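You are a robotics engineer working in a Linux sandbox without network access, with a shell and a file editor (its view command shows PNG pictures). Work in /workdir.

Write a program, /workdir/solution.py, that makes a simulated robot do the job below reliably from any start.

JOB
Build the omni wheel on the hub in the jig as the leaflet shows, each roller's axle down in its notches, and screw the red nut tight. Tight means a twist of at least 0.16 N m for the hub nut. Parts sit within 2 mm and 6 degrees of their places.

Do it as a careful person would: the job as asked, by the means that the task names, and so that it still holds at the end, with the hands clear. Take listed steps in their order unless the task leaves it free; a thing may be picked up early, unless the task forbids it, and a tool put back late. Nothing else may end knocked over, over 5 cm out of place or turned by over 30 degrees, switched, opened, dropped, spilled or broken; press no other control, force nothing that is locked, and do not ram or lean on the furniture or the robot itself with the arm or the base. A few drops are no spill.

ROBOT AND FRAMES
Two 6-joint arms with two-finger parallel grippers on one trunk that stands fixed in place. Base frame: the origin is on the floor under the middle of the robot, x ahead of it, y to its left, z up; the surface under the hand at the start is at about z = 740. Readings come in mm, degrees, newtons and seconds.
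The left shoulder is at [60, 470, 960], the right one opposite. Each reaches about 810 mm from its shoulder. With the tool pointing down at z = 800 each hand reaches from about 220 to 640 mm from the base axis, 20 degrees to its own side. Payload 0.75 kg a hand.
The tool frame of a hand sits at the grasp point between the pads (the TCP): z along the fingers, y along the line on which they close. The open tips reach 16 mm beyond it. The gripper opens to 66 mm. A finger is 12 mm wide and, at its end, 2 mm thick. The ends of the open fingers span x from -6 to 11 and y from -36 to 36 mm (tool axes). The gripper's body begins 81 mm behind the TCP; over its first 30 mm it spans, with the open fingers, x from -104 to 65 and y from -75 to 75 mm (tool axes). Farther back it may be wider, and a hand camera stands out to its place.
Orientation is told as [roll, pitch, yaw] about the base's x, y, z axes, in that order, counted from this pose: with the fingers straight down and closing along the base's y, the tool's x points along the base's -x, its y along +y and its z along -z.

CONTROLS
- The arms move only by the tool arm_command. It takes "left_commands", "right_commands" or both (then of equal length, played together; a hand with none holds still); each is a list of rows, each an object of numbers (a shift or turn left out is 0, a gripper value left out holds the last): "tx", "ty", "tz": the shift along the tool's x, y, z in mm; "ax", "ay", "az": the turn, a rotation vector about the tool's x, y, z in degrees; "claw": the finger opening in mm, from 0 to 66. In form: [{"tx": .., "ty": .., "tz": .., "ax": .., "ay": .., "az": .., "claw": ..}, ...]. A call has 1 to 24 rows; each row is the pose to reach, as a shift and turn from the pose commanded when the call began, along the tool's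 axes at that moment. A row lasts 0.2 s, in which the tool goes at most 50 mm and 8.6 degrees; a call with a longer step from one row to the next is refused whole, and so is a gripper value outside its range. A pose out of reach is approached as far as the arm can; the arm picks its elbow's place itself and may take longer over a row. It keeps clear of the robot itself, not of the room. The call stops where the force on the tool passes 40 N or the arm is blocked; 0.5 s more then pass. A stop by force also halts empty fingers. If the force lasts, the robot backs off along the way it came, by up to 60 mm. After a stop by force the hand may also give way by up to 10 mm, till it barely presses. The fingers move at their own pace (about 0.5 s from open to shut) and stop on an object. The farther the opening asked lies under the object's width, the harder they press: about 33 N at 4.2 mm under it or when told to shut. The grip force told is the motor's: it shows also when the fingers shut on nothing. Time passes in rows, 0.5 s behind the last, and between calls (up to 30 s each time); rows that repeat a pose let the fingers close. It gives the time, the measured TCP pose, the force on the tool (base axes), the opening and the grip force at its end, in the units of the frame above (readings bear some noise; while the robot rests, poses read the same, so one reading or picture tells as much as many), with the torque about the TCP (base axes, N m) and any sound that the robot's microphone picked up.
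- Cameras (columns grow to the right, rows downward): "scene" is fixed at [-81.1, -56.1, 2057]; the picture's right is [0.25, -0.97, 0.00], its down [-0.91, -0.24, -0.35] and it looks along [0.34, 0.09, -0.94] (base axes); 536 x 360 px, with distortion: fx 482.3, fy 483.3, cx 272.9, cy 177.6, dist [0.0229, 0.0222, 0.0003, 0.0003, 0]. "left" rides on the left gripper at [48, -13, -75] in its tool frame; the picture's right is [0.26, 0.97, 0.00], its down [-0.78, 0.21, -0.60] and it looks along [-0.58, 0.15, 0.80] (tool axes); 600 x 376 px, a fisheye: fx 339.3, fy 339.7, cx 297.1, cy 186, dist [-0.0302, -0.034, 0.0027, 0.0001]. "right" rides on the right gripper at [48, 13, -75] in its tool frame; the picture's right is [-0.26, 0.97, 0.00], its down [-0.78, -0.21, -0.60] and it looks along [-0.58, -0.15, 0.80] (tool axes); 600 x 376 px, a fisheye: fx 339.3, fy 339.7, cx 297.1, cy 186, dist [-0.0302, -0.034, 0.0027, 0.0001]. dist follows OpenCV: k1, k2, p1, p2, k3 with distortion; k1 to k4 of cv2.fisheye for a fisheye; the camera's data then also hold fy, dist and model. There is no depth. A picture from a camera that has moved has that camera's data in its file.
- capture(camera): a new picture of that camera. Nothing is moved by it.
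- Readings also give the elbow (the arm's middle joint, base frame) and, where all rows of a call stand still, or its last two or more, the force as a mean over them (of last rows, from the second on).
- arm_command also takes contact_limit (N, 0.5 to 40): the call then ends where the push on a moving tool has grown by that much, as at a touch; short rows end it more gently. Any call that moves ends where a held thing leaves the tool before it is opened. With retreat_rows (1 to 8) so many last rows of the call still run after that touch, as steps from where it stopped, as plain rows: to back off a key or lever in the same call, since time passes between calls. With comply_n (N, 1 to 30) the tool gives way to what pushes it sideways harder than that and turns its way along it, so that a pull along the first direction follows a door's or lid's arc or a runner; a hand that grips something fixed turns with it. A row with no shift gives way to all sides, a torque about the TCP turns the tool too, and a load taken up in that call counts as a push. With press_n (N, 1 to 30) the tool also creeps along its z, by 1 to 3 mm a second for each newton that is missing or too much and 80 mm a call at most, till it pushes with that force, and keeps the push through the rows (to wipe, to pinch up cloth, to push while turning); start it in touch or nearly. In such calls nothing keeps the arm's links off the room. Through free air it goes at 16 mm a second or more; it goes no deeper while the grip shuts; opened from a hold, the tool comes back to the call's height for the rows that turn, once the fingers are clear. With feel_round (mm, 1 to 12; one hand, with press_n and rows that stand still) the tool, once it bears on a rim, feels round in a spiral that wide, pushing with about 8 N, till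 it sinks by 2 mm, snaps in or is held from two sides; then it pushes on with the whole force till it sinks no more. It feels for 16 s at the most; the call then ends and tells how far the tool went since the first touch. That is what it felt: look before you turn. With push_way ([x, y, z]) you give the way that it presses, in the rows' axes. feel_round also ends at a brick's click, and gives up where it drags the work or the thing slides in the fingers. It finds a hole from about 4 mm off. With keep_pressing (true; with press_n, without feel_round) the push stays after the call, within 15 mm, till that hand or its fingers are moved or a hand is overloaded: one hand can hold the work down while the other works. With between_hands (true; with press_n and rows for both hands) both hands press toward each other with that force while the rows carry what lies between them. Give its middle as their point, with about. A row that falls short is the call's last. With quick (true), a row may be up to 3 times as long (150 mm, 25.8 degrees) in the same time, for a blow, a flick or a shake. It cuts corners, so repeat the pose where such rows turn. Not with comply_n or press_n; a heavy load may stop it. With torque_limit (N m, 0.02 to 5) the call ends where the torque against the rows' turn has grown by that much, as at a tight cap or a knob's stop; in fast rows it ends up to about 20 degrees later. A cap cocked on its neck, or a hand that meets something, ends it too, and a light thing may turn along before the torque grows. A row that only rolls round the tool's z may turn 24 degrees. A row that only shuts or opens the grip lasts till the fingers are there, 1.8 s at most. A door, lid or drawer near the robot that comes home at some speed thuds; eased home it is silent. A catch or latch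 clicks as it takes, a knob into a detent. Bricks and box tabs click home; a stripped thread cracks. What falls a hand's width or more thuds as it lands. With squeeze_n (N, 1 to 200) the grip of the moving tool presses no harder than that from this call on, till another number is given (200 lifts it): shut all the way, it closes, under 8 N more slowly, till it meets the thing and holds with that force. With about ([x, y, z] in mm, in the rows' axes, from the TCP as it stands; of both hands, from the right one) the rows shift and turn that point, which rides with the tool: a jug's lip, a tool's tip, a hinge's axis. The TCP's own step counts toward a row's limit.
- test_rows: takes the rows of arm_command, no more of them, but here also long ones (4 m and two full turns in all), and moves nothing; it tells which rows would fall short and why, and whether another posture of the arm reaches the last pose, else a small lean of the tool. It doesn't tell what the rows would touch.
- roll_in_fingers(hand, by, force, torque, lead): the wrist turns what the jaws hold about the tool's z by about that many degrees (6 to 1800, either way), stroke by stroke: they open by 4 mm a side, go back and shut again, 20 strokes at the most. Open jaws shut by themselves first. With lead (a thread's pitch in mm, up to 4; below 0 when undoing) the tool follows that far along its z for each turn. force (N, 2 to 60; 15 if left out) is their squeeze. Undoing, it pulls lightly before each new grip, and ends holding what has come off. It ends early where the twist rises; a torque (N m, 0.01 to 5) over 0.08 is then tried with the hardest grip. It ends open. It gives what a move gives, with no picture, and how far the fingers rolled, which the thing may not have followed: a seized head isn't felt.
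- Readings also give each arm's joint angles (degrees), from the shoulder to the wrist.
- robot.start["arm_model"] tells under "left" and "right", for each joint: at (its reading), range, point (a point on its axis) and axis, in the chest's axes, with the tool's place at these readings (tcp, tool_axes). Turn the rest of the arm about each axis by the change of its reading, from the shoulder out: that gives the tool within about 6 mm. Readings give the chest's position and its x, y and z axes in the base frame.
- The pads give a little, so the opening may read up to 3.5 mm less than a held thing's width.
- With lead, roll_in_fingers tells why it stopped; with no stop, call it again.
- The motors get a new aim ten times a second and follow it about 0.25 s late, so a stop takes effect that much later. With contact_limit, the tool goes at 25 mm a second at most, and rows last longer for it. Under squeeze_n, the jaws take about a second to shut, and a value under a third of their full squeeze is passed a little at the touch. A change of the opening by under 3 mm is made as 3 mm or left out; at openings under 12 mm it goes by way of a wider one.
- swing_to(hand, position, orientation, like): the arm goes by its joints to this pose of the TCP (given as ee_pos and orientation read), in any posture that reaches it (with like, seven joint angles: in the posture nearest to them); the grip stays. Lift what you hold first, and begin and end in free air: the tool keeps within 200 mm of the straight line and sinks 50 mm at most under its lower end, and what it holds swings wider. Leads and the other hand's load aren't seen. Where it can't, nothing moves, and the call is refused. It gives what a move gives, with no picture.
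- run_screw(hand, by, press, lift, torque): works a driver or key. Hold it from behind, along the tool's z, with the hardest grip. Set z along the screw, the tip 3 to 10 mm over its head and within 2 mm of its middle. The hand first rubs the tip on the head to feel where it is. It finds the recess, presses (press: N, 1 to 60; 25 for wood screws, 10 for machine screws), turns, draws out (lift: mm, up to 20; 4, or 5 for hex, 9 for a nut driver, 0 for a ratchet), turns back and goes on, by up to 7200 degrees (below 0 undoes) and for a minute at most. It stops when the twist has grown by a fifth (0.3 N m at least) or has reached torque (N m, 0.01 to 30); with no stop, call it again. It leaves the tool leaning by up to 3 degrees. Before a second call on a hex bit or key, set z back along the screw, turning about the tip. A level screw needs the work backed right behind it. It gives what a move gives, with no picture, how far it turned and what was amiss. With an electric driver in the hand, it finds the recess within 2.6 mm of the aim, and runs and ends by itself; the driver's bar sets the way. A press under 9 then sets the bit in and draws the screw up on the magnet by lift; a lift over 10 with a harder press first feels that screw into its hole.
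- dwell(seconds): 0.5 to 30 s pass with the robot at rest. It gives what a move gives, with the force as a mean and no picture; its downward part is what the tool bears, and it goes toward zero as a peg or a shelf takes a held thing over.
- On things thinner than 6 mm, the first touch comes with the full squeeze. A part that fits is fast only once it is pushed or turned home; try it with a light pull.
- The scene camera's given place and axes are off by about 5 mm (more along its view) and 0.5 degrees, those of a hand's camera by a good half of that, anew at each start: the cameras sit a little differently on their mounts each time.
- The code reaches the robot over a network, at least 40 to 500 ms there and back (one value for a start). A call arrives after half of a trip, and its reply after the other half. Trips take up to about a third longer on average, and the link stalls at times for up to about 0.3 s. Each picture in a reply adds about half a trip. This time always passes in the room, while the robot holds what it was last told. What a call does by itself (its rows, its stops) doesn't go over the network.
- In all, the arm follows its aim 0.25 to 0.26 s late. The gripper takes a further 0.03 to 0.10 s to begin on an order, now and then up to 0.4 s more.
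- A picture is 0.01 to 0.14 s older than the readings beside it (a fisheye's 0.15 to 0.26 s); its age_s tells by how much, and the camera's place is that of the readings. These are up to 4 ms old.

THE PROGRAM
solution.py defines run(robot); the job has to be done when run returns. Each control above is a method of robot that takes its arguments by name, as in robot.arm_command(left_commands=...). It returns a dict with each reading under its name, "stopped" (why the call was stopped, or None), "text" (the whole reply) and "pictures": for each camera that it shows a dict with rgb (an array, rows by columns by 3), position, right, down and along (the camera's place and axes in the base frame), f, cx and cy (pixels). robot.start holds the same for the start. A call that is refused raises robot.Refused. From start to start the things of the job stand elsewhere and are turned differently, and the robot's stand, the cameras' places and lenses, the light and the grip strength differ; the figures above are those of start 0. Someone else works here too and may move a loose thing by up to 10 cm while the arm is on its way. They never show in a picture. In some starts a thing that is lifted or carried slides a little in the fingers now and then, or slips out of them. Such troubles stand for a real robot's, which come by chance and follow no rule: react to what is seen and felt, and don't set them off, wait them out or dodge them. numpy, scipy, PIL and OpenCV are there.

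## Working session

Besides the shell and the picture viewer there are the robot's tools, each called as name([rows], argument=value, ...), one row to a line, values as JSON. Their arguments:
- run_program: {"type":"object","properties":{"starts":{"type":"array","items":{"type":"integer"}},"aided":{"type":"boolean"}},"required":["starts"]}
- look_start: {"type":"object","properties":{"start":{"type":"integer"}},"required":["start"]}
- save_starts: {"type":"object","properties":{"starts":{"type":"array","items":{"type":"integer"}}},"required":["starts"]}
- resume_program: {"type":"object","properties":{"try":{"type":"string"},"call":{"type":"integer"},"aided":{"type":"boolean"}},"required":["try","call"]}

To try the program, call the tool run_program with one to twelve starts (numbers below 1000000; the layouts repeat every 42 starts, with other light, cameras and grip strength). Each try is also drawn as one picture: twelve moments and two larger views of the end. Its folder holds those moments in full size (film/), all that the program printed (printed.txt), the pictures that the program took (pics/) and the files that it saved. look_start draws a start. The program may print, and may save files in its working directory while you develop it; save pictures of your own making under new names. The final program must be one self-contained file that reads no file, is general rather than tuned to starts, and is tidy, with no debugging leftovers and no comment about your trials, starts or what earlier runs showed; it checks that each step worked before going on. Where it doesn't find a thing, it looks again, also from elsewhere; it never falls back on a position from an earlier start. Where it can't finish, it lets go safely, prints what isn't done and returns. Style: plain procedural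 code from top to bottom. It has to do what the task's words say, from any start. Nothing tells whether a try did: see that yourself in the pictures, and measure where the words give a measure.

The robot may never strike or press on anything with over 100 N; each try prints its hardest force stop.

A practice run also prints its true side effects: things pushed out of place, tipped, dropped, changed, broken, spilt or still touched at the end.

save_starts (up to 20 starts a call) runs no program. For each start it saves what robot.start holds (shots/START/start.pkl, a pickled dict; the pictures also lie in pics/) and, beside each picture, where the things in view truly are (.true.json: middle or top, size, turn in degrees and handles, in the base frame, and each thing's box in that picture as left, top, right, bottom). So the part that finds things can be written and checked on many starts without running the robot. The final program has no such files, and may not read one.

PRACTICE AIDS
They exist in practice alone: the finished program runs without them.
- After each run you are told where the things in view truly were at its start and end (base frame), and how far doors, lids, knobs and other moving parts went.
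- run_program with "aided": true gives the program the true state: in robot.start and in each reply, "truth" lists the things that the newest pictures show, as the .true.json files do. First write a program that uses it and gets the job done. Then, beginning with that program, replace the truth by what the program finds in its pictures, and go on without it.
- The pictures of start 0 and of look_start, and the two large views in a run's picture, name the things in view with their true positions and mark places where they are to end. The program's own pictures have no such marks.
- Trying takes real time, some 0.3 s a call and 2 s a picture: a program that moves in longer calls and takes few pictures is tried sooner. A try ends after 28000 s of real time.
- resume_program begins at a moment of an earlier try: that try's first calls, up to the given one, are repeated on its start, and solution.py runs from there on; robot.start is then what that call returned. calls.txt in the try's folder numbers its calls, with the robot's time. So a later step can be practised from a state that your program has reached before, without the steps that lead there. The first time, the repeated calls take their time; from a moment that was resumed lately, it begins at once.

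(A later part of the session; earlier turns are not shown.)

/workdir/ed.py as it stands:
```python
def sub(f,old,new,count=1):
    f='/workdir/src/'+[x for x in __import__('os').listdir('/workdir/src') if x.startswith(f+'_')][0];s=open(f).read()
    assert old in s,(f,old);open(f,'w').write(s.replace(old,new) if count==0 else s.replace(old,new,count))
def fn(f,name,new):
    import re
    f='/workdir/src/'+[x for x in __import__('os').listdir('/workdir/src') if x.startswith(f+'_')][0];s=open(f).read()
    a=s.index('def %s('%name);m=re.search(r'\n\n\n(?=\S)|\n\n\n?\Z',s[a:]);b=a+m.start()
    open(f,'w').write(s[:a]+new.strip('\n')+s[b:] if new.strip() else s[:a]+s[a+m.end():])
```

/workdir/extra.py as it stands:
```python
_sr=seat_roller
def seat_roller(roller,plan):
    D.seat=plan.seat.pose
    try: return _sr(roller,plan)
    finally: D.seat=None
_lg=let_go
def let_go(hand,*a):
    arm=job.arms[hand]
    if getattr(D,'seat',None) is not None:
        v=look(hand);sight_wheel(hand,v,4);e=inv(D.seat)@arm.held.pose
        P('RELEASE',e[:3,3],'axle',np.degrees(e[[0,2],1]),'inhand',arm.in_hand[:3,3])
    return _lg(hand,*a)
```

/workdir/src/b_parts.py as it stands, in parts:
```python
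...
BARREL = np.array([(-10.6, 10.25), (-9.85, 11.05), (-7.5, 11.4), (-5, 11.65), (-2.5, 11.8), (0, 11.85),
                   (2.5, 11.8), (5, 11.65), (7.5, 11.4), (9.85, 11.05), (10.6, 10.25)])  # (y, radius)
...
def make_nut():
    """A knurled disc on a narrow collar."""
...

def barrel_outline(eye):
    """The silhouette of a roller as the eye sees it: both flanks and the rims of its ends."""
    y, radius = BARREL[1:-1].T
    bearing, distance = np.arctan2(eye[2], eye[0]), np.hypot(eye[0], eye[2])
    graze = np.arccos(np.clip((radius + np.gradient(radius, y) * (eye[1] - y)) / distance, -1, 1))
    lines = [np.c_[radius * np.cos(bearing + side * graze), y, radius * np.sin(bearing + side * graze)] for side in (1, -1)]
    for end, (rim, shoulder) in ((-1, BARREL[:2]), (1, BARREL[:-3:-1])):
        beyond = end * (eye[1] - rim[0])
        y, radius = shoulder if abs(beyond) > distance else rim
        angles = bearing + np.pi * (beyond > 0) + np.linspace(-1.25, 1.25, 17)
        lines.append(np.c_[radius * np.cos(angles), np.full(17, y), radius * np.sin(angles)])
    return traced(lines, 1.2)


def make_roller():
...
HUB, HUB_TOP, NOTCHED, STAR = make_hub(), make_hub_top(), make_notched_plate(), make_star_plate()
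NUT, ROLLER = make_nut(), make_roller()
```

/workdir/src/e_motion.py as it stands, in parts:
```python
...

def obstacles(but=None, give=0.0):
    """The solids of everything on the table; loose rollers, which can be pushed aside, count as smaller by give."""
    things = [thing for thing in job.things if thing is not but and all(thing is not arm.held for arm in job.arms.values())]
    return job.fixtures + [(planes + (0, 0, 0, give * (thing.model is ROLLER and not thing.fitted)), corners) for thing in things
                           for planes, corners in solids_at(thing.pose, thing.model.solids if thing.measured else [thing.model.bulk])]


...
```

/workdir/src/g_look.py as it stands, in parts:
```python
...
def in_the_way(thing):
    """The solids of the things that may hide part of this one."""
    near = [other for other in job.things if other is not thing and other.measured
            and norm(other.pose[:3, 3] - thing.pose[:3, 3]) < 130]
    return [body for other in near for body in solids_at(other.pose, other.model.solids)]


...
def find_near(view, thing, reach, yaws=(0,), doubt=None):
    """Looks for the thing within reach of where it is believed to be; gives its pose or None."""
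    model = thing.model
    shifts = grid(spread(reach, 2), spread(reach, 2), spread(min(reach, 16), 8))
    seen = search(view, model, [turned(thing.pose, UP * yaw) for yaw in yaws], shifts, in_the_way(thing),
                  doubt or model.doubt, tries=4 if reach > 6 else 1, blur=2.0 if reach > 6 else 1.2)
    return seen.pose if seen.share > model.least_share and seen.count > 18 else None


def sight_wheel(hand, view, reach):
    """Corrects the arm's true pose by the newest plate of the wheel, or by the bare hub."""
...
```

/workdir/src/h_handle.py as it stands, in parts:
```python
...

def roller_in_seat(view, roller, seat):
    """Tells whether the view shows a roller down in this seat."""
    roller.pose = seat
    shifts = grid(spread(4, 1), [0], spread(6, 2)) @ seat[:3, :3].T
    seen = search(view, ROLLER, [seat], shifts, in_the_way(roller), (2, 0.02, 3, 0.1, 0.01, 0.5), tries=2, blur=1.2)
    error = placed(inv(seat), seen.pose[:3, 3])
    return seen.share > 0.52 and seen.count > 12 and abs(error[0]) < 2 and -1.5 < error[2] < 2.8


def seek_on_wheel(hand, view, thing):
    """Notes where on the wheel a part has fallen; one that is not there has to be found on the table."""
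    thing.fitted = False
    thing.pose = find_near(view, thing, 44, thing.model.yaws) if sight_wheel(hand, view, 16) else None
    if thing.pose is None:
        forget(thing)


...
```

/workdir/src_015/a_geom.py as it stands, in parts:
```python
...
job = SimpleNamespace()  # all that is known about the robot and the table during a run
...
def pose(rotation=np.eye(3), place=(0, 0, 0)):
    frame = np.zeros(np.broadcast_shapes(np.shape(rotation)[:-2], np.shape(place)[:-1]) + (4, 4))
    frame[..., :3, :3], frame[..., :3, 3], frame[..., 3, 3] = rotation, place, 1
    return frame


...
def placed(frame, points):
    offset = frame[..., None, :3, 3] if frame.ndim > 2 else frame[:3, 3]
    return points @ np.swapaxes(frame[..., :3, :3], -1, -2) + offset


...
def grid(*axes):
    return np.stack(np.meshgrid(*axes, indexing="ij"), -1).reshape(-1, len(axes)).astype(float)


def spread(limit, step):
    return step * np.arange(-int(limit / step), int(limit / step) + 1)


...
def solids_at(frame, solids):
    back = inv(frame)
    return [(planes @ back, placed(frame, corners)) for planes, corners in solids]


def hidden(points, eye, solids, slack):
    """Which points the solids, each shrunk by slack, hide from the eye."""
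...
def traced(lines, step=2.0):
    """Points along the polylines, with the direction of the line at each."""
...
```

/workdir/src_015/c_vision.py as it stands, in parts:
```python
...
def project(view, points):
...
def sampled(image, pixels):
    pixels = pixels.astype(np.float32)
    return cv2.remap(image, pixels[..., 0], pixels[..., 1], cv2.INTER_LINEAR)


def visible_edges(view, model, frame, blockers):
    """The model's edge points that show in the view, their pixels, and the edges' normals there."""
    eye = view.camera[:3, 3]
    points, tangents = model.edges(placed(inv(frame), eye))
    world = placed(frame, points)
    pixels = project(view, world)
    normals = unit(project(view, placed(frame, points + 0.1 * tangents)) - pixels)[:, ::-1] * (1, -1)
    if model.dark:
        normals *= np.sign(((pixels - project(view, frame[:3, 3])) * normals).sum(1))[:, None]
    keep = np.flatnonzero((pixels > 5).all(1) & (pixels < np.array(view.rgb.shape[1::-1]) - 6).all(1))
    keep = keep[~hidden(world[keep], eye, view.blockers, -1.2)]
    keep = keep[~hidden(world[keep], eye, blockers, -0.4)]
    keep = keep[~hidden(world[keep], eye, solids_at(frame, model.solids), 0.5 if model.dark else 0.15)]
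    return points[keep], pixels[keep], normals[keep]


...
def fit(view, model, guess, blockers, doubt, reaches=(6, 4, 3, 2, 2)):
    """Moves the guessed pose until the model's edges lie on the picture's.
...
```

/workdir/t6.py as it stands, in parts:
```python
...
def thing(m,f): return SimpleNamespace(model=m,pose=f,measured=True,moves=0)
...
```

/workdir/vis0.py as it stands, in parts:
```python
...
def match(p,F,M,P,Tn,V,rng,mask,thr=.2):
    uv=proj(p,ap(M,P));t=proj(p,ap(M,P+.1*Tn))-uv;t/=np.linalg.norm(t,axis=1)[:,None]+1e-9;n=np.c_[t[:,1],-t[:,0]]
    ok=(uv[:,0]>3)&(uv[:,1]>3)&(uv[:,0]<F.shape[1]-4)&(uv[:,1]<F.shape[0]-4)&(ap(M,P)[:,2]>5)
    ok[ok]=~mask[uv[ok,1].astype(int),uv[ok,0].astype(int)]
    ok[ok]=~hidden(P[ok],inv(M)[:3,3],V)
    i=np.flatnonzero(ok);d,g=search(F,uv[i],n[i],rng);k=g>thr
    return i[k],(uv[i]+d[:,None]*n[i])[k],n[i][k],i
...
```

```bash
cd /workdir && python3 - <<'E'
from ed import *
fn('b','barrel_outline','''
def barrel_outline(eye, ends=True):
    """The silhouette of a roller as the eye sees it: both flanks and the rims of its ends."""
    y, radius = BARREL[1:-1].T
    bearing, distance = np.arctan2(eye[2], eye[0]), np.hypot(eye[0], eye[2])
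    graze = np.arccos(np.clip((radius + np.gradient(radius, y) * (eye[1] - y)) / distance, -1, 1))
    lines = [np.c_[radius * np.cos(bearing + side * graze), y, radius * np.sin(bearing + side * graze)] for side in (1, -1)]
    for end, (rim, shoulder) in ((-1, BARREL[:2]), (1, BARREL[:-3:-1])) if ends else ():
        beyond = end * (eye[1] - rim[0])
        y, radius = shoulder if abs(beyond) > distance else rim
        angles = bearing + np.pi * (beyond > 0) + np.linspace(-1.25, 1.25, 17)
        lines.append(np.c_[radius * np.cos(angles), np.full(17, y), radius * np.sin(angles)])
    return traced(lines, 1.2)
''')
sub('b','NUT, ROLLER = make_nut(), make_roller()\n','''NUT, ROLLER = make_nut(), make_roller()
FLANKS = SimpleNamespace(**{**vars(ROLLER), "edges": lambda eye: barrel_outline(eye, ends=False)})  # of a seated roller
''')
sub('c','''def visible_edges(''','''def in_picture(view, pixels):
    return (pixels > 5).all(1) & (pixels < np.array(view.rgb.shape[1::-1]) - 6).all(1)


def visible_edges(''')
sub('c','np.flatnonzero((pixels > 5).all(1) & (pixels < np.array(view.rgb.shape[1::-1]) - 6).all(1))','np.flatnonzero(in_picture(view, pixels))')
fn('h','roller_in_seat','''
def roller_in_seat(view, roller, seat):
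    """Tells whether the view shows the barrel in this seat, and steel, not the blue floor, in its notches."""
    roller.pose = seat
    blockers, eye, steel = in_the_way(roller), view.camera[:3, 3], []
    for side in (1, -1):
        points = placed(seat, grid([0], side * np.linspace(13, 15.7, 4), [1]))
        points = points[in_picture(view, project(view, points)) & ~hidden(points, eye, view.blockers, -1.5)
                        & ~hidden(points, eye, blockers + solids_at(seat, ROLLER.solids[1:]), 0)]
        if len(points) > 1:
            colours = sampled(view.smooth, project(view, points + spread(0.8, 0.8)[:, None, None] * seat[:3, 0])).mean(1)
            steel.append((colours[:, 0] > 0.7 * colours[:, 2]).any())
    seen = fit(view, FLANKS, seat, blockers, (1, 0.01, 0.2, 0.01, 0.01, 0.2), (4, 3, 2, 2))
    least_count, least_share = (8, 0.4) if steel else (20, 0.8)
    return all(steel) and seen.count >= least_count and seen.share > least_share and norm((seen.pose - seat)[:3, 3]) < 1.3
''')
sub('g','''    shifts = grid(spread(reach, 2), spread(reach, 2), spread(min(reach, 16), 8))
''','''    shifts = grid(spread(reach, 2), spread(reach, 2), spread(min(reach, 16), 8))
    for other in job.things:
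        if other.fitted and other.model is model and other is not thing and not held(thing):
            shifts = shifts[norm((thing.pose[:3, 3] + shifts - other.pose[:3, 3])[:, :2], axis=1) > 17]
    if not len(shifts):
        return None
''')
sub('e','''def obstacles(but=None''','''def held(thing):
    return any(thing is arm.held for arm in job.arms.values())


def obstacles(but=None''')
sub('e','and all(thing is not arm.held for arm in job.arms.values())]','and not held(thing)]')
E
grep -n "glide.* 2 -> \|stop\|!!\|-> False\|put_down\|press_plate" runs/021_start0/log.txt | cut -c1-200 | head -40; awk '$1>=597' runs/021_start0/log.txt | grep "turn_nut\|sight_nut\|fit nut" | cut -c1-150 | tail -50
```

```text
145: 115   205  glide left [400.7  -5.8 783.3] [-0. -0. -1.] 2 -> 1.2
237: 169   265  glide left [472.4  63.9 783.4] [-0. -0. -1.] 2 -> 2.2
318: 215   318  glide left [401.7  64.9 783.3] [-0. -0. -1.] 2 -> 2.8
401: 260   370  glide left [437.2  79.  783.3] [-0. -0. -1.] 2 -> 2.8
480: 307   430  glide left [386.5  29.7 783.3] [-0. -0. -1.] 2 -> 2.0
550: 347   472  glide left [486.5  28.4 783.4] [-0. -0. -1.] 2 -> 2.7
629: 395   541  glide right [435.8 -20.9 783.3] [-0. -0. -1.] 2 -> 2.3
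706: 439   591  glide right [471.4  -6.8 783.3] [-0. -0. -1.] 2 -> 7.9
729: 450   604  -> False
730: 450   604 -> False
731: 450   604 put_down right None
815: 503   663  glide right [471.4  -6.8 783.3] [-0. -0. -1.] 2 -> 1.3
887: 545   740  !! arm_command stopped in row 1 (right hand): the held thing left the tool; the commanded pose is now the measured one []
889: 546   742 -> False
1038: 652   892  turn_nut left .. -> False
1054: 666   921  turn_nut left .. -> False
1068: 680   949  turn_nut left .. -> False
1083: 695   978  turn_nut left .. -> False
1097: 709  1007  turn_nut left .. -> False
1111: 724  1037  turn_nut left .. -> False
1124: 737  1065  turn_nut left .. -> False
1138: 751  1094  turn_nut left .. -> False
1152: 765  1123  turn_nut left .. -> False
1166: 779  1151  turn_nut left .. -> False
1180: 794  1182  turn_nut left .. -> False
1192: 806  1207   !! arm_command stopped in row 10 (left hand): the torque grew by the amount asked; the commanded pose is now the measured one []
1208: 820  1229   !! arm_command stopped in row 5 (left hand): the torque grew by the amount asked; the commanded pose is now the measured one []
 627   863    fit nut #627 90 0.73 d [0.1 0.1 0.1] own [0.  0.2 0.1] rot [ 0.6  0.1 -0. ]
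 629   865    fit nut #629 85 0.69 d [ 0.1 -0.  -0.1] own [ 0.1  0.  -0.1] rot [ 0.1 -0.2  0. ]
 631   866    fit nut #631 80 0.65 d [-0.1  0.1  0.2] own [-0.1  0.1  0.2] rot [ 0.2  0.3 -0. ]
 633   868    fit nut #633 85 0.70 d [-0.1 -0.2 -0.1] own [-0.  -0.3 -0.1] rot [-1.1  0.2  0. ]
 635   870   fit nut #635 88 0.73 d [-0.1  0.1  0.2] own [-0.1  0.   0.2] rot [ 0.3 -0.2  0. ]
 637   871   fit nut #637 88 0.72 d [0.  0.1 0.1] own [-0.   0.1  0.1] rot [ 0.2  0.2 -0. ]
 639   873   fit nut #639 92 0.76 d [ 0.1 -0.2 -0.4] own [ 0.2 -0.2 -0.4] rot [-0.7  0.  -0. ]
 641   875   fit nut #641 82 0.68 d [-0.2  0.2  0.5] own [-0.3  0.1  0.5] rot [ 0.2 -0.2 -0. ]
 643   876   fit nut #643 84 0.69 d [ 0.2 -0.1 -0.3] own [ 0.2  0.1 -0.3] rot [-0.  -0.6  0. ]
 645   878   fit nut #645 86 0.71 d [-0.1  0.   0.1] own [-0.1 -0.   0.1] rot [-0.1  0.6  0. ]
 647   880   fit nut #647 91 0.75 d [ 0.1 -0.1 -0.3] own [ 0.1 -0.1 -0.3] rot [-0.5  0.   0. ]
 652   892  turn_nut left .. -> False
 656   903   fit nut #656 102 0.82 d [ 0.2  0.2 -0.2] own [ 0.2  0.2 -0.2] rot [-0.1 -0.3 -0. ]
 656   903  sight_nut left nut[437.  29. 811.] <[436.5  29.1 802.4] y-0.8 t0.0> -> True
 666   921  turn_nut left .. -> False
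 670   931   fit nut #670 94 0.76 d [ 0.1  0.  -0.4] own [ 0.1  0.  -0.4] rot [-0.2 -0.4 -0. ]
 670   931  sight_nut left nut[437.  29. 810.] <[436.5  29.1 802.4] y-0.8 t0.0> -> True
 680   949  turn_nut left .. -> False
 684   959   fit nut #684 100 0.80 d [ 0.1 -0.1 -1.2] own [ 0.1 -0.1 -1.2] rot [ 0.3 -0.1 -0. ]
 684   959  sight_nut left nut[437.  29. 809.] <[436.5  29.1 802.4] y-0.8 t0.0> -> True
 695   978  turn_nut left .. -> False
 699   988   fit nut #699 102 0.82 d [ 0.2 -0.  -0.9] own [ 0.2 -0.  -0.9] rot [ 0.  -0.1 -0. ]
 699   988  sight_nut left nut[437.  29. 808.] <[436.5  29.1 802.4] y-0.8 t0.0> -> True
 709  1007  turn_nut left .. -> False
 713  1016   fit nut #713 102 0.82 d [ 0.1 -0.  -1. ] own [ 0.1 -0.  -1. ] rot [-0.1 -0.1 -0. ]
 713  1016  sight_nut left nut[437.  29. 807.] <[436.5  29.1 802.4] y-0.8 t0.0> -> True
 724  1037  turn_nut left .. -> False
 728  1047   fit nut #728 103 0.82 d [-0.  -0.1 -0.7] own [-0.  -0.1 -0.7] rot [-0.2 -0.3 -0. ]
 728  1047  sight_nut left nut[437.  29. 806.] <[436.5  29.1 802.4] y-0.8 t0.0> -> True
 737  1065  turn_nut left .. -> False
 741  1075   fit nut #741 100 0.81 d [ 0.  -0.  -0.9] own [ 0.  -0.  -0.9] rot [ 0.3 -0.1 -0. ]
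 741  1075  sight_nut left nut[437.  29. 805.] <[436.5  29.1 802.4] y-0.8 t0.0> -> True
 751  1094  turn_nut left .. -> False
 755  1104   fit nut #755 107 0.86 d [ 0.1 -0.  -0.8] own [ 0.1 -0.  -0.8] rot [0.1 0.2 0. ]
 755  1104  sight_nut left nut[437.  29. 805.] <[436.5  29.1 802.4] y-0.8 t0.0> -> True
 765  1123  turn_nut left .. -> False
 769  1132   fit nut #769 102 0.82 d [ 0.1 -0.1 -0.6] own [ 0.1 -0.1 -0.6] rot [ 0.1  0.2 -0. ]
 769  1132  sight_nut left nut[437.  29. 804.] <[436.5  29.1 802.4] y-0.8 t0.0> -> True
 779  1151  turn_nut left .. -> False
 783  1161   fit nut #783 99 0.79 d [ 0.1 -0.1 -0.9] own [ 0.1 -0.1 -0.9] rot [0.3 0.2 0. ]
 783  1161  sight_nut left nut[437.  29. 803.] <[436.5  29.1 802.4] y-0.8 t0.0> -> True
 794  1182  turn_nut left .. -> False
 798  1192   fit nut #798 100 0.80 d [ 0.1 -0.1 -0.7] own [ 0.1 -0.1 -0.7] rot [ 0.1 -0.  -0. ]
 798  1192  sight_nut left nut[437.  29. 803.] <[436.5  29.1 802.4] y-0.8 t0.0> -> True
 809  1212  turn_nut left .. -> True
 812  1219   fit nut #812 105 0.84 d [ 0.1  0.  -0.5] own [ 0.1  0.  -0.5] rot [-0.2  0.1  0. ]
 812  1219  sight_nut left nut[437.  29. 802.] <[436.5  29.1 802.4] y-0.8 t0.0> -> True
 823  1233  turn_nut left .. -> True
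 825  1236   fit nut #825 97 0.78 d [ 0.2 -0.1 -0.1] own [ 0.2 -0.1 -0.1] rot [0.2 0.2 0. ]
 825  1236  sight_nut left nut[437.  29. 802.] <[436.5  29.1 802.4] y-0.8 t0.0> -> True
```

```bash
cd /workdir && awk '($1>=424 && $1<=452) || ($1>=530 && $1<=597)' runs/021_start0/log.txt | cut -c1-180
```

```text
 424   578    fit notched plate #424 247 0.84 d [-0.3 -0.1 -0.3] own [ 0.3  0.1 -0.3] rot [ 0. -0.  0.]
 424   578    fit roller #424 37 0.63 d [-0.3 -0.1  0.3] own [-0.2 -0.3  0.3] rot [0.3 0.  0.1]
 425   580    nudge [ 0.3  0.2 -1.2] got [ 2.2  1.  -1.5] F 1.7 off [ 0.9  0.8 16.2]
 426   580    fit notched plate #426 266 0.87 d [0.1 0.  0.3] own [-0.1 -0.   0.3] rot [-0.  -0.   0.1]
 426   580    fit roller #426 36 0.59 d [ 0.1  0.  -0.2] own [ 0.1  0.1 -0.2] rot [ 0.  0. -0.]
 426   580   glide right [471.4  -6.8 783.3] [-0. -0. -1.] 16.5 -> 16.3
 426   580  -> True
 427   581   nudge [-0.1  0.  -3. ] got [ 1.8  1.  -0.6] F 3.1 off [ 0.7  2.1 15.7]
 428   581   fit notched plate #428 259 0.85 d [-0. -0.  0.] own [0. 0. 0.] rot [ 0.  -0.  -0.1]
 428   581   fit roller #428 41 0.64 d [ 0.1  0.1 -0.2] own [ 0.1  0.1 -0.2] rot [ 0.3  0.  -0.1]
 429   583   nudge [-0.5 -0.3 -3. ] got [ 1.5  0.4 -2.1] F 3.7 off [ 1.1  2.8 13.8]
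 430   583   fit notched plate #430 262 0.87 d [-0.1 -0.  -0.1] own [ 0.1  0.  -0.1] rot [-0.1 -0.   0.1]
 430   583   fit roller #430 35 0.58 d [ 0. -0.  0.] own [ 0. -0.  0.] rot [0.  0.  0.1]
 431   585   nudge [-0.7 -0.5 -3. ] got [ 1.8 -0.3 -3.3] F 5.7 off [ 1.9  3.1 11.1]
 432   585   fit notched plate #432 248 0.76 d [ 0.4 -0.5  1.4] own [-0.4  0.4  1.4] rot [-1.7 -3.4  0.4]
 432   585   fit roller #432 39 0.61 d [-0. -0. -0.] own [-0. -0. -0.] rot [ 0.1 -0.  -0. ]
 433   586   nudge [-0.4 -0.6 -3. ] got [ 1.4  0.1 -1. ] F 7.0 off [ 0.5  3.  12.1]
 434   586   fit notched plate #434 255 0.87 d [-0.1  0.3  0.6] own [ 0.1 -0.3  0.6] rot [-0.7 -1.   0.8]
 434   586   fit roller #434 38 0.59 d [ 0.1  0.  -0.1] own [ 0.1  0.1 -0.1] rot [-0.1 -0.   0. ]
 435   588   nudge [-0.3 -0.6 -3. ] got [ 0.8 -1.1 -3.9] F 6.7 off [0.8 1.3 9. ]
 436   588   fit notched plate #436 226 0.81 d [ 0.  -0.2 -0. ] own [-0.   0.2 -0. ] rot [-0.4 -1.4  0. ]
 436   588   fit roller #436 23 0.40 d [0.  0.1 0.6] own [-0.1  0.2  0.6] rot [ 0.8  0.  -0.4]
 436   588   fit roller #436 23 0.40 d [0.  0.1 0.6] own [-0.1  0.1  0.6] rot [ 0.8  0.  -0.4]
 437   590   nudge [ 0.2 -0.1 -3. ] got [ 0.9 -0.1 -1.2] F 8.4 off [0.3 0.3 8.4]
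 438   590   fit notched plate #438 229 0.82 d [0.3 0.6 0.5] own [-0.3 -0.6  0.5] rot [-0.2  0.1  0.2]
 438   590   fit roller #438 25 0.46 d [0.  0.2 0.4] own [-0.1  0.2  0.4] rot [ 0.5  0.  -0.1]
 438   590   fit roller #438 26 0.48 d [0.  0.2 0.4] own [-0.1  0.2  0.4] rot [ 0.4  0.  -0.1]
 439   591   nudge [0. 0. 6.] got [ 0.3 -0.6 -0.5] F 3.0 off [ 0.4 -1.2  7.9]
 439   591  glide right [471.4  -6.8 783.3] [-0. -0. -1.] 2 -> 7.9
 440   593  move_straight right [ 0.   0.  22.1] -> True
 440   593  hover right <[471.1  -6.9 783.5] y-45.0 t5.0> 28
 441   595   travel right <[473.5  -6.2 835.8] y-137.0 t15.8> err [-1.7 -0.8 -3. ] [-0.6  0.1 -0.2] j [43. 67. 33. 15. 67. -1.] True
 442   595   fit notched plate #442 289 0.84 d [ 2.9 -2.3 -1.2] own [-2.9  2.3 -1.2] rot [ 3.1  5.4 -0.6]
 442   595   fit roller #442 21 0.33 d [ 0.2 -0.1  1. ] own [0.  0.1 1.1] rot [ 0.8 -0.  -0.4]
 442   595   fit roller #442 22 0.34 d [0.3 0.  0.9] own [0.  0.2 0.9] rot [ 0.6 -0.  -0.3]
 443   597   travel right <[473.5  -6.2 823.8] y-137.0 t15.8> err [-1.4  0.  -3.1] [-0.1  0.2  0. ] j [46. 66. 37.  9. 62.  2.] True
 444   597   fit notched plate #444 272 0.87 d [-0.3  0.2 -0.7] own [ 0.4 -0.2 -0.7] rot [-0.   0.3 -0.3]
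 444   597   fit roller #444 26 0.41 d [ 1.2  1.  -0.4] own [ 0.1  1.5 -0.4] rot [0.7 0.  0. ]
 444   597   fit roller #444 25 0.39 d [ 1.2  1.  -0.4] own [ 0.1  1.5 -0.4] rot [0.7 0.  0. ]
 445   600   travel right <[473.5  -6.2 823.8] y-137.0 t15.8> err [-0.8 -1.5 -6.8] [-0.5  0.3 -0.2] j [46. 66. 38.  8. 62.  3.] True
 446   600   fit notched plate #446 261 0.86 d [ 0.  -0.3 -0.4] own [-0.   0.3 -0.4] rot [-0.   0.1 -0. ]
 446   600   fit roller #446 22 0.34 d [0.7 0.6 0.2] own [0.  0.9 0.2] rot [ 0.7  0.  -0.2]
 446   600   fit roller #446 23 0.36 d [0.7 0.6 0.3] own [0.  0.9 0.3] rot [ 0.7  0.  -0.1]
 447   602   travel right <[473.5  -6.2 823.8] y-137.0 t15.8> err [ 0.3 -0.6 -4.6] [-0.2  0.2 -0.1] j [46. 66. 38.  8. 61.  3.] True
 448   602   fit notched plate #448 267 0.83 d [ 0.2  0.1 -0. ] own [-0.2 -0.1 -0. ] rot [-0.  -0.2  0. ]
 448   602   fit roller #448 23 0.36 d [ 0.9  0.7 -0.1] own [ 0.2  1.2 -0.1] rot [ 0.7 -0.   0.1]
 448   602   fit roller #448 24 0.38 d [ 1.1  0.9 -0.3] own [ 0.2  1.4 -0.3] rot [ 0.7 -0.   0. ]
 449   604   travel right <[473.5  -6.2 823.8] y-137.0 t15.8> err [-2.  -1.4 -3.6] [-0.5  0.4 -0.1] j [46. 66. 38.  9. 62.  3.] True
 450   604   fit notched plate #450 268 0.86 d [-0.4 -0.   0.1] own [0.4 0.  0.1] rot [ 0.1  0.1 -0. ]
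 450   604   fit roller #450 25 0.39 d [ 1.2  1.  -0.5] own [ 0.2  1.5 -0.4] rot [ 0.5 -0.   0.1]
 450   604   fit roller #450 24 0.38 d [ 1.2  1.1 -0.5] own [ 0.2  1.6 -0.5] rot [ 0.6 -0.   0.1]
 450   604  -> False
 450   604 -> False
 450   604 put_down right None
 451   608  travel right <[397.5 -98.2 782.3] y-126.6 t14.3> err [0.  1.1 0.6] [ 0.3 -0.2  0.2] j [ 46.  47.  83.   8.  36. -11.] True
 452   610   nudge [-0.  -0.7 -4. ] got [ 0.3 -0.4 -3.3] F 3.5 off 
 530   721  fit notched plate #530 386 0.79 d [0.1 0.1 0.1] own [-0.1 -0.1  0.1] rot [-0.1  0.  -0.3]
 530   721 -> True
 530   721 take star plate[507. -92. 740.] plan(right 1.4 g120 <[436.5  29.1 786.4] y179.2 t0.0>)
 531   724  travel right <[ 494.6 -103.4  817.2] y-135.4 t16.2> err [-0.6 -0.2 -0.2] [-0.1  0.1 -0.1] j [39. 53. 62.  5. 50. -5.] True
 532   724  fit star plate #532 457 0.89 d [ 1.7 -2.8 -0.2] own [ 2.4 -2.3 -0.3] rot [-0.   0.5 -0.6]
 533   726  travel right <[ 501.8 -101.6  793.3] y-136.2 t15.9> err [-3.5  0.5 -2.5] [-0.7  0.5  0.3] j [39. 57. 60.  5. 49. -5.] True
 534   726  fit star plate #534 423 0.85 d [-0.2 -0.1  0. ] own [-0.2 -0.1  0. ] rot [ 0.  -0.  -0.1]
 535   728   nudge [ 3.7  0.9 -5.2] got [ 5.6 -0.5 -6.2] F 4.0 off 
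 536   729   nudge [ 1.2  2.1 -5.6] got [ 1.5  1.2 -5.2] F 3.9 off 
 537   730   nudge [ 1.   2.  -5.6] got [ 1.   2.9 -5.6] F 5.0 off 
 538   731   nudge [ 0.4  0.2 -1.9] got [ 0.2  0.2 -2. ] F 3.9 off 
 538   731  glide right [508.5 -95.5 748.8] [ 0.2  0.2 -1. ] 8 -> 8.0
 539   732   nudge [ 0.6  0.5 -2.9] got [ 0.9  0.8 -2.6] F 4.4 off 
 540   733   nudge [ 0.5  0.4 -2.9] got [ 0.3  0.1 -2. ] F 3.2 off 
 541   734   nudge [ 0.5  0.5 -2.7] got [ 0.2  0.1 -2.9] F 4.6 off 
 541   734  glide right [508.5 -95.5 748.8] [ 0.2  0.2 -1. ] 0.3 -> 0.3
 542   736  set_claw right 0 -> None
 543   738  move_straight right [ 0.  0. 25.] -> True
 544   738  fit star plate #544 54 0.13 d [-2.  -2.5 -1.8] own [-1.3 -3.  -1.7] rot [-0.7  2.7  1. ]
 544   738  fit star plate #544 118 0.28 d [ -5.9  -4.4 -12.1] own [ -4.6  -6.  -11.9] rot [-0.4 -1.  -0.9]
 544   738 -> True
 544   738 seat_plate star plate[507. -96. 765.] plan(right 1.4 g120 <[436.5  29.1 786.4] y179.2 t0.0>)
 545   740  !! arm_command stopped in row 1 (right hand): the held thing left the tool; the commanded pose is now the measured one []
 546   742  travel right <[436.7  29.3 851.2] y-120.8 t14.6> err [  70.  -124.8  -52.3] [  0.5  -0.7 -15.7] j [38. 58. 56.  5. 51. -4.] False
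 546   742 -> False
 546   742 locate star plate
 546   742  survey
 548   749   travel right <[ 177.  -589.3 1006.3] y138.1 t3.9> err [ 0.8 -0.8  2.6] [ 0.  -0.3  0. ] j [-45. -25. 119.   0.  85.  -0.] True
 549   749  examine star plate[510. -94. 740.] 80
 551   758   travel right <[ 496.2 -102.   834.3] y-150.0 t5.0> err [-2.2  0.1 -1.8] [-0.6  0.5  0.2] j [39. 61. 43.  3. 73. 11.] True
 552   758   fit star plate #552 513 0.91 d [-2.  -0.7 -0.6] own [-1.3  1.6 -0.6] rot [-0.8 -0.6  2. ]
 552   758  -> True
 552   758 -> star plate[508. -95. 740.]
 552   758 plan_move star plate[508. -95. 740.] [.] -> plan(right 1.3 g120 <[436.5  29.1 786.4] y179.2 t0.0>)
 552   758 rehearse plan(right 1.3 g120 <[436.5  29.1 786.4] y179.2 t0.0>)
 553   763  travel right <[436.1  28.4 872.3] y-120.8 t15.0> err [-0.8 -0.5 -1.2] [-0.2  0.1 -0. ] j [51. 64. 31.  5. 70. -6.] True
 554   763  fit notched plate #554 399 0.83 d [-0.2 -0.5 -0.2] own [ 0.2  0.5 -0.2] rot [ 0.1 -0.   0.2]
 555   765  travel right <[436.1  28.4 839.3] y-120.8 t15.0> err [-0.1  1.2  0.5] [ 0.1 -0.   0. ] j [51. 65. 34.  6. 65. -6.] True
 556   765  fit notched plate #556 386 0.80 d [ 0.2  0.2 -0.1] own [-0.2 -0.2 -0.1] rot [ 0.  -0.  -0.2]
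 556   765 -> True
 556   765 take star plate[508. -95. 740.] plan(right 1.3 g120 <[436.5  29.1 786.4] y179.2 t0.0>)
 557   768  travel right <[ 495.6 -105.1  817.3] y-137.9 t15.9> err [ 1.6 -0.6 -0.4] [ 0.  -0.1 -0.2] j [38. 54. 61.  4. 50. -2.] True
 558   768  fit star plate #558 454 0.90 d [ 0.8 -1.1 -0. ] own [ 1.2 -0.8 -0. ] rot [ 0.2  0.2 -0.5]
 559   770  travel right <[ 501.7 -101.9  793.2] y-138.5 t16.0> err [-1.4 -0.7 -1.8] [-0.5  0.3  0.1] j [38. 57. 60.  4. 48. -2.] True
 560   770  fit star plate #560 423 0.85 d [-0.1 -0.3  0. ] own [ 0.  -0.3  0. ] rot [ 0.  -0.1 -0.1]
 561   772   nudge [ 2.7  1.5 -5.4] got [ 2.6  1.7 -6.3] F 3.0 off 
 562   773   nudge [ 2.   1.2 -5.6] got [ 1.8  0.3 -6.2] F 2.8 off 
 563   774   nudge [ 1.7  1.7 -5.5] got [ 2.4  1.8 -5.3] F 4.2 off 
 564   775   nudge [ 0.2  0.6 -2.1] got [ 0.6  0.3 -1.6] F 3.1 off 
 564   775  glide right [508.7 -96.2 748.8] [ 0.2  0.2 -1. ] 8 -> 8.5
 565   776   nudge [ 0.4  0.6 -2.9] got [ 0.   0.3 -3. ] F 4.7 off 
 566   777   nudge [ 0.6  0.7 -2.8] got [ 1.   0.7 -2.9] F 3.9 off 
 567   778   nudge [ 0.3  0.5 -2. ] got [ 0.   0.1 -1.7] F 3.7 off 
 567   778  glide right [508.7 -96.2 748.8] [ 0.2  0.2 -1. ] 0.3 -> 0.8
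 568   780  set_claw right 0 -> None
 569   782  move_straight right [ 0.  0. 25.] -> True
 570   782  fit star plate #570 355 0.80 d [ 0.4  0.4 -0.6] own [ 0.3  0.5 -0.6] rot [0.1 0.  0.1]
 570   782 -> True
 570   782 seat_plate star plate[508. -97. 764.] plan(right 1.3 g120 <[436.5  29.1 786.4] y179.2 t0.0>)
 571   785  travel right <[436.5  29.  852.7] y-120.8 t14.5> err [-1.4  3.1  1.5] [ 0.2 -0.1  0.1] j [51. 66. 31.  5. 69. -5.] True
 572   785  fit star plate #572 331 0.75 d [ 0.   0.  -0.1] own [ 0.   0.  -0.1] rot [0.  0.1 0. ]
 573   787  travel right <[436.4  29.  852.8] y-120.8 t14.5> err [-1.5  2.2 -1. ] [-0.1  0.1  0.1] j [51. 66. 31.  5. 69. -5.] True
 574   787  fit star plate #574 338 0.76 d [ 0.  0. -0.] own [ 0.  0. -0.] rot [-0. -0. -0.]
 575   790  travel right <[436.4  29.  852.8] y-120.8 t14.5> err [-3.   0.7 -4.8] [-0.4  0.3  0.1] j [51. 66. 32.  5. 69. -5.] True
 576   790  fit star plate #576 328 0.74 d [ 0.  0. -0.] own [ 0.  0. -0.] rot [-0. -0. -0.]
 577   792  travel right <[436.4  29.  852.8] y-120.8 t14.5> err [-2.6  1.1 -2.2] [-0.3  0.2  0.1] j [51. 66. 32.  5. 69. -5.] True
 578   792  fit star plate #578 334 0.75 d [-0. -0. -0.] own [-0. -0. -0.] rot [0. 0. 0.]
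 579   793   nudge [ 2.3 -0.5 -3.5] got [ 3.4 -2.1 -4.7] F 0.7 off 
 580   794   nudge [ 0.3  0.9 -3.5] got [ 0.4  0.3 -3.9] F 1.2 off 
 581   796   nudge [ 0.1  0.7 -3.5] got [ 0.6  0.7 -2.1] F 0.5 off 
 582   796   nudge [-0.3  0.3 -3.5] got [ 1.   1.  -2.1] F 2.9 off 
 583   798   nudge [-0.9 -0.4 -3.5] got [-0.1  0.  -4.4] F 3.1 off 
 584   799   nudge [-0.9 -0.4 -3.5] got [-0.4 -0.7 -3.5] F 3.0 off 
 585   800   nudge [-0.6  0.1 -0.8] got [-0.5  0.2 -1. ] F 2.8 off 
 585   800  glide right [436.5  29.1 786.4] [-0. -0. -1.] 16.9 -> 16.7
 586   801   nudge [-0.  -0.  -3.5] got [ 0.2 -0.1 -3.6] F 3.0 off 
 587   802   nudge [-0.  -0.  -3.5] got [-0.2 -0.5 -2.7] F 2.3 off 
 588   803   nudge [-0.   0.  -3.5] got [ 0.5  0.6 -1.6] F 4.0 off 
 589   804   nudge [-0.  -0.  -3.5] got [ 0.4  0.6 -2.6] F 4.3 off 
 590   805   nudge [-0.  -0.  -3.5] got [ 0.3  0.5 -0.4] F 9.0 off 
 591   806   nudge [-0.  -0.  -3.5] got [ 0.2  0.2 -1.6] F 11.0 off 
 592   807   nudge [-0.  -0.  -3.5] got [-0.4  0.  -4.7] F 7.2 off 
 593   808   nudge [0.  0.  7.4] got [-0.4 -1.2  0. ] F 2.7 off 
 593   808  glide right [436.5  29.1 786.4] [-0. -0. -1.] 0.5 -> -0.5
 593   808  let_go right
 594   809   set_claw right 52.3 -> None
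 595   811   move_straight right [ 0.  0. 32.] -> True
 595   811  plate_is_down right star plate[437.  29. 786.]
 596   813   travel right <[425.    9.1 856.8] y-120.0 t15.0> err [-0.6  0.4 -1.8] [-0.1  0.1  0. ] j [51. 58. 45.  6. 62. -8.] True
 597   813   fit star plate #597 368 0.82 d [-0.3 -0.6  1.9] own [-0.3 -0.6  1.9] rot [ 0.3 -0.1 -0.5]
 597   813   fit hub top #597 13 0.81 d [-0.   0.  -0.8] own [ 0.   0.  -0.8] rot [ 0. -0.  0.]
 597   813  -> True
 597   813 -> True
 597   813 === checkpoint 11
 597   813 locate nut
 597   813  examine nut[286. -58. 740.] 50
```

```bash
cd /workdir && python3 mk.py 0 13 && cat > rep.py <<'E'
# short report of dev runs
import sys,glob,re
for pat in sys.argv[1:]:
  for r in sorted(glob.glob('runs/'+pat)):
    L=open(r+'/log.txt').read().split('\n');ev=[]
    stack=[]
    for l in L:
        m=re.match(r'\s*(\d+)\s+(\d+) ( *)(.*)',l)
        if not m: continue
        n,t,ind,s=m.groups();d=len(ind)
        w=s.split(' ')
        if w[0] in('take','seat_roller','seat_plate','start_nut','screw_nut','hover','examine','rehearse','plate_is_down','inspect_rollers','line_up','calibrate'): stack=[x for x in stack if x[0]<d]+[(d,w[0])]
        if s=='-> False':
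            k=[x for x in stack if x[0]==d]
            ev.append('%s:%s-F'%(n,k[-1][1] if k else '?'))
        if w[0] in('put_down','press_plate','sweep_table','fetch_from_behind_hub','seek_on_wheel'): ev.append('%s:%s'%(n,w[0][:10]))
        if w[0]=='!!' and 'torque grew' not in s: ev.append('%s:!!%s'%(n,re.sub(r'arm_command |stopped in row \d+ \(\w+ hand\): |; the commanded pose is now the measured one','',s[3:])[:60]))
        m=re.match(r'glide .* 2 -> ([-\d.]+)',s)
        if m and float(m[1])>4: ev.append('%s:short%s'%(n,m[1]))
        if w[0]=='check_roller' and s.endswith('False'): ev.append(n+':check-F')
        if w[0]=='sight_nut' and s.endswith('False'): ev.append(n+':sightnut-F')
        if w[0]=='===': ev.append('|'+w[2])
    print(r[5:],' '.join(ev), 'strokes',sum('turn_nut' in l for l in L))
E
python3 rep.py 021_start0
```

```text
021_start0 |1 |2 |3 |4 |5 |6 |7 |8 |9 439:short7.9 450:hover-F 450:seat_roller-F 450:put_down |10 545:!!the held thing left the tool [] 546:seat_plate-F |11 |12 |13 strokes 13
```

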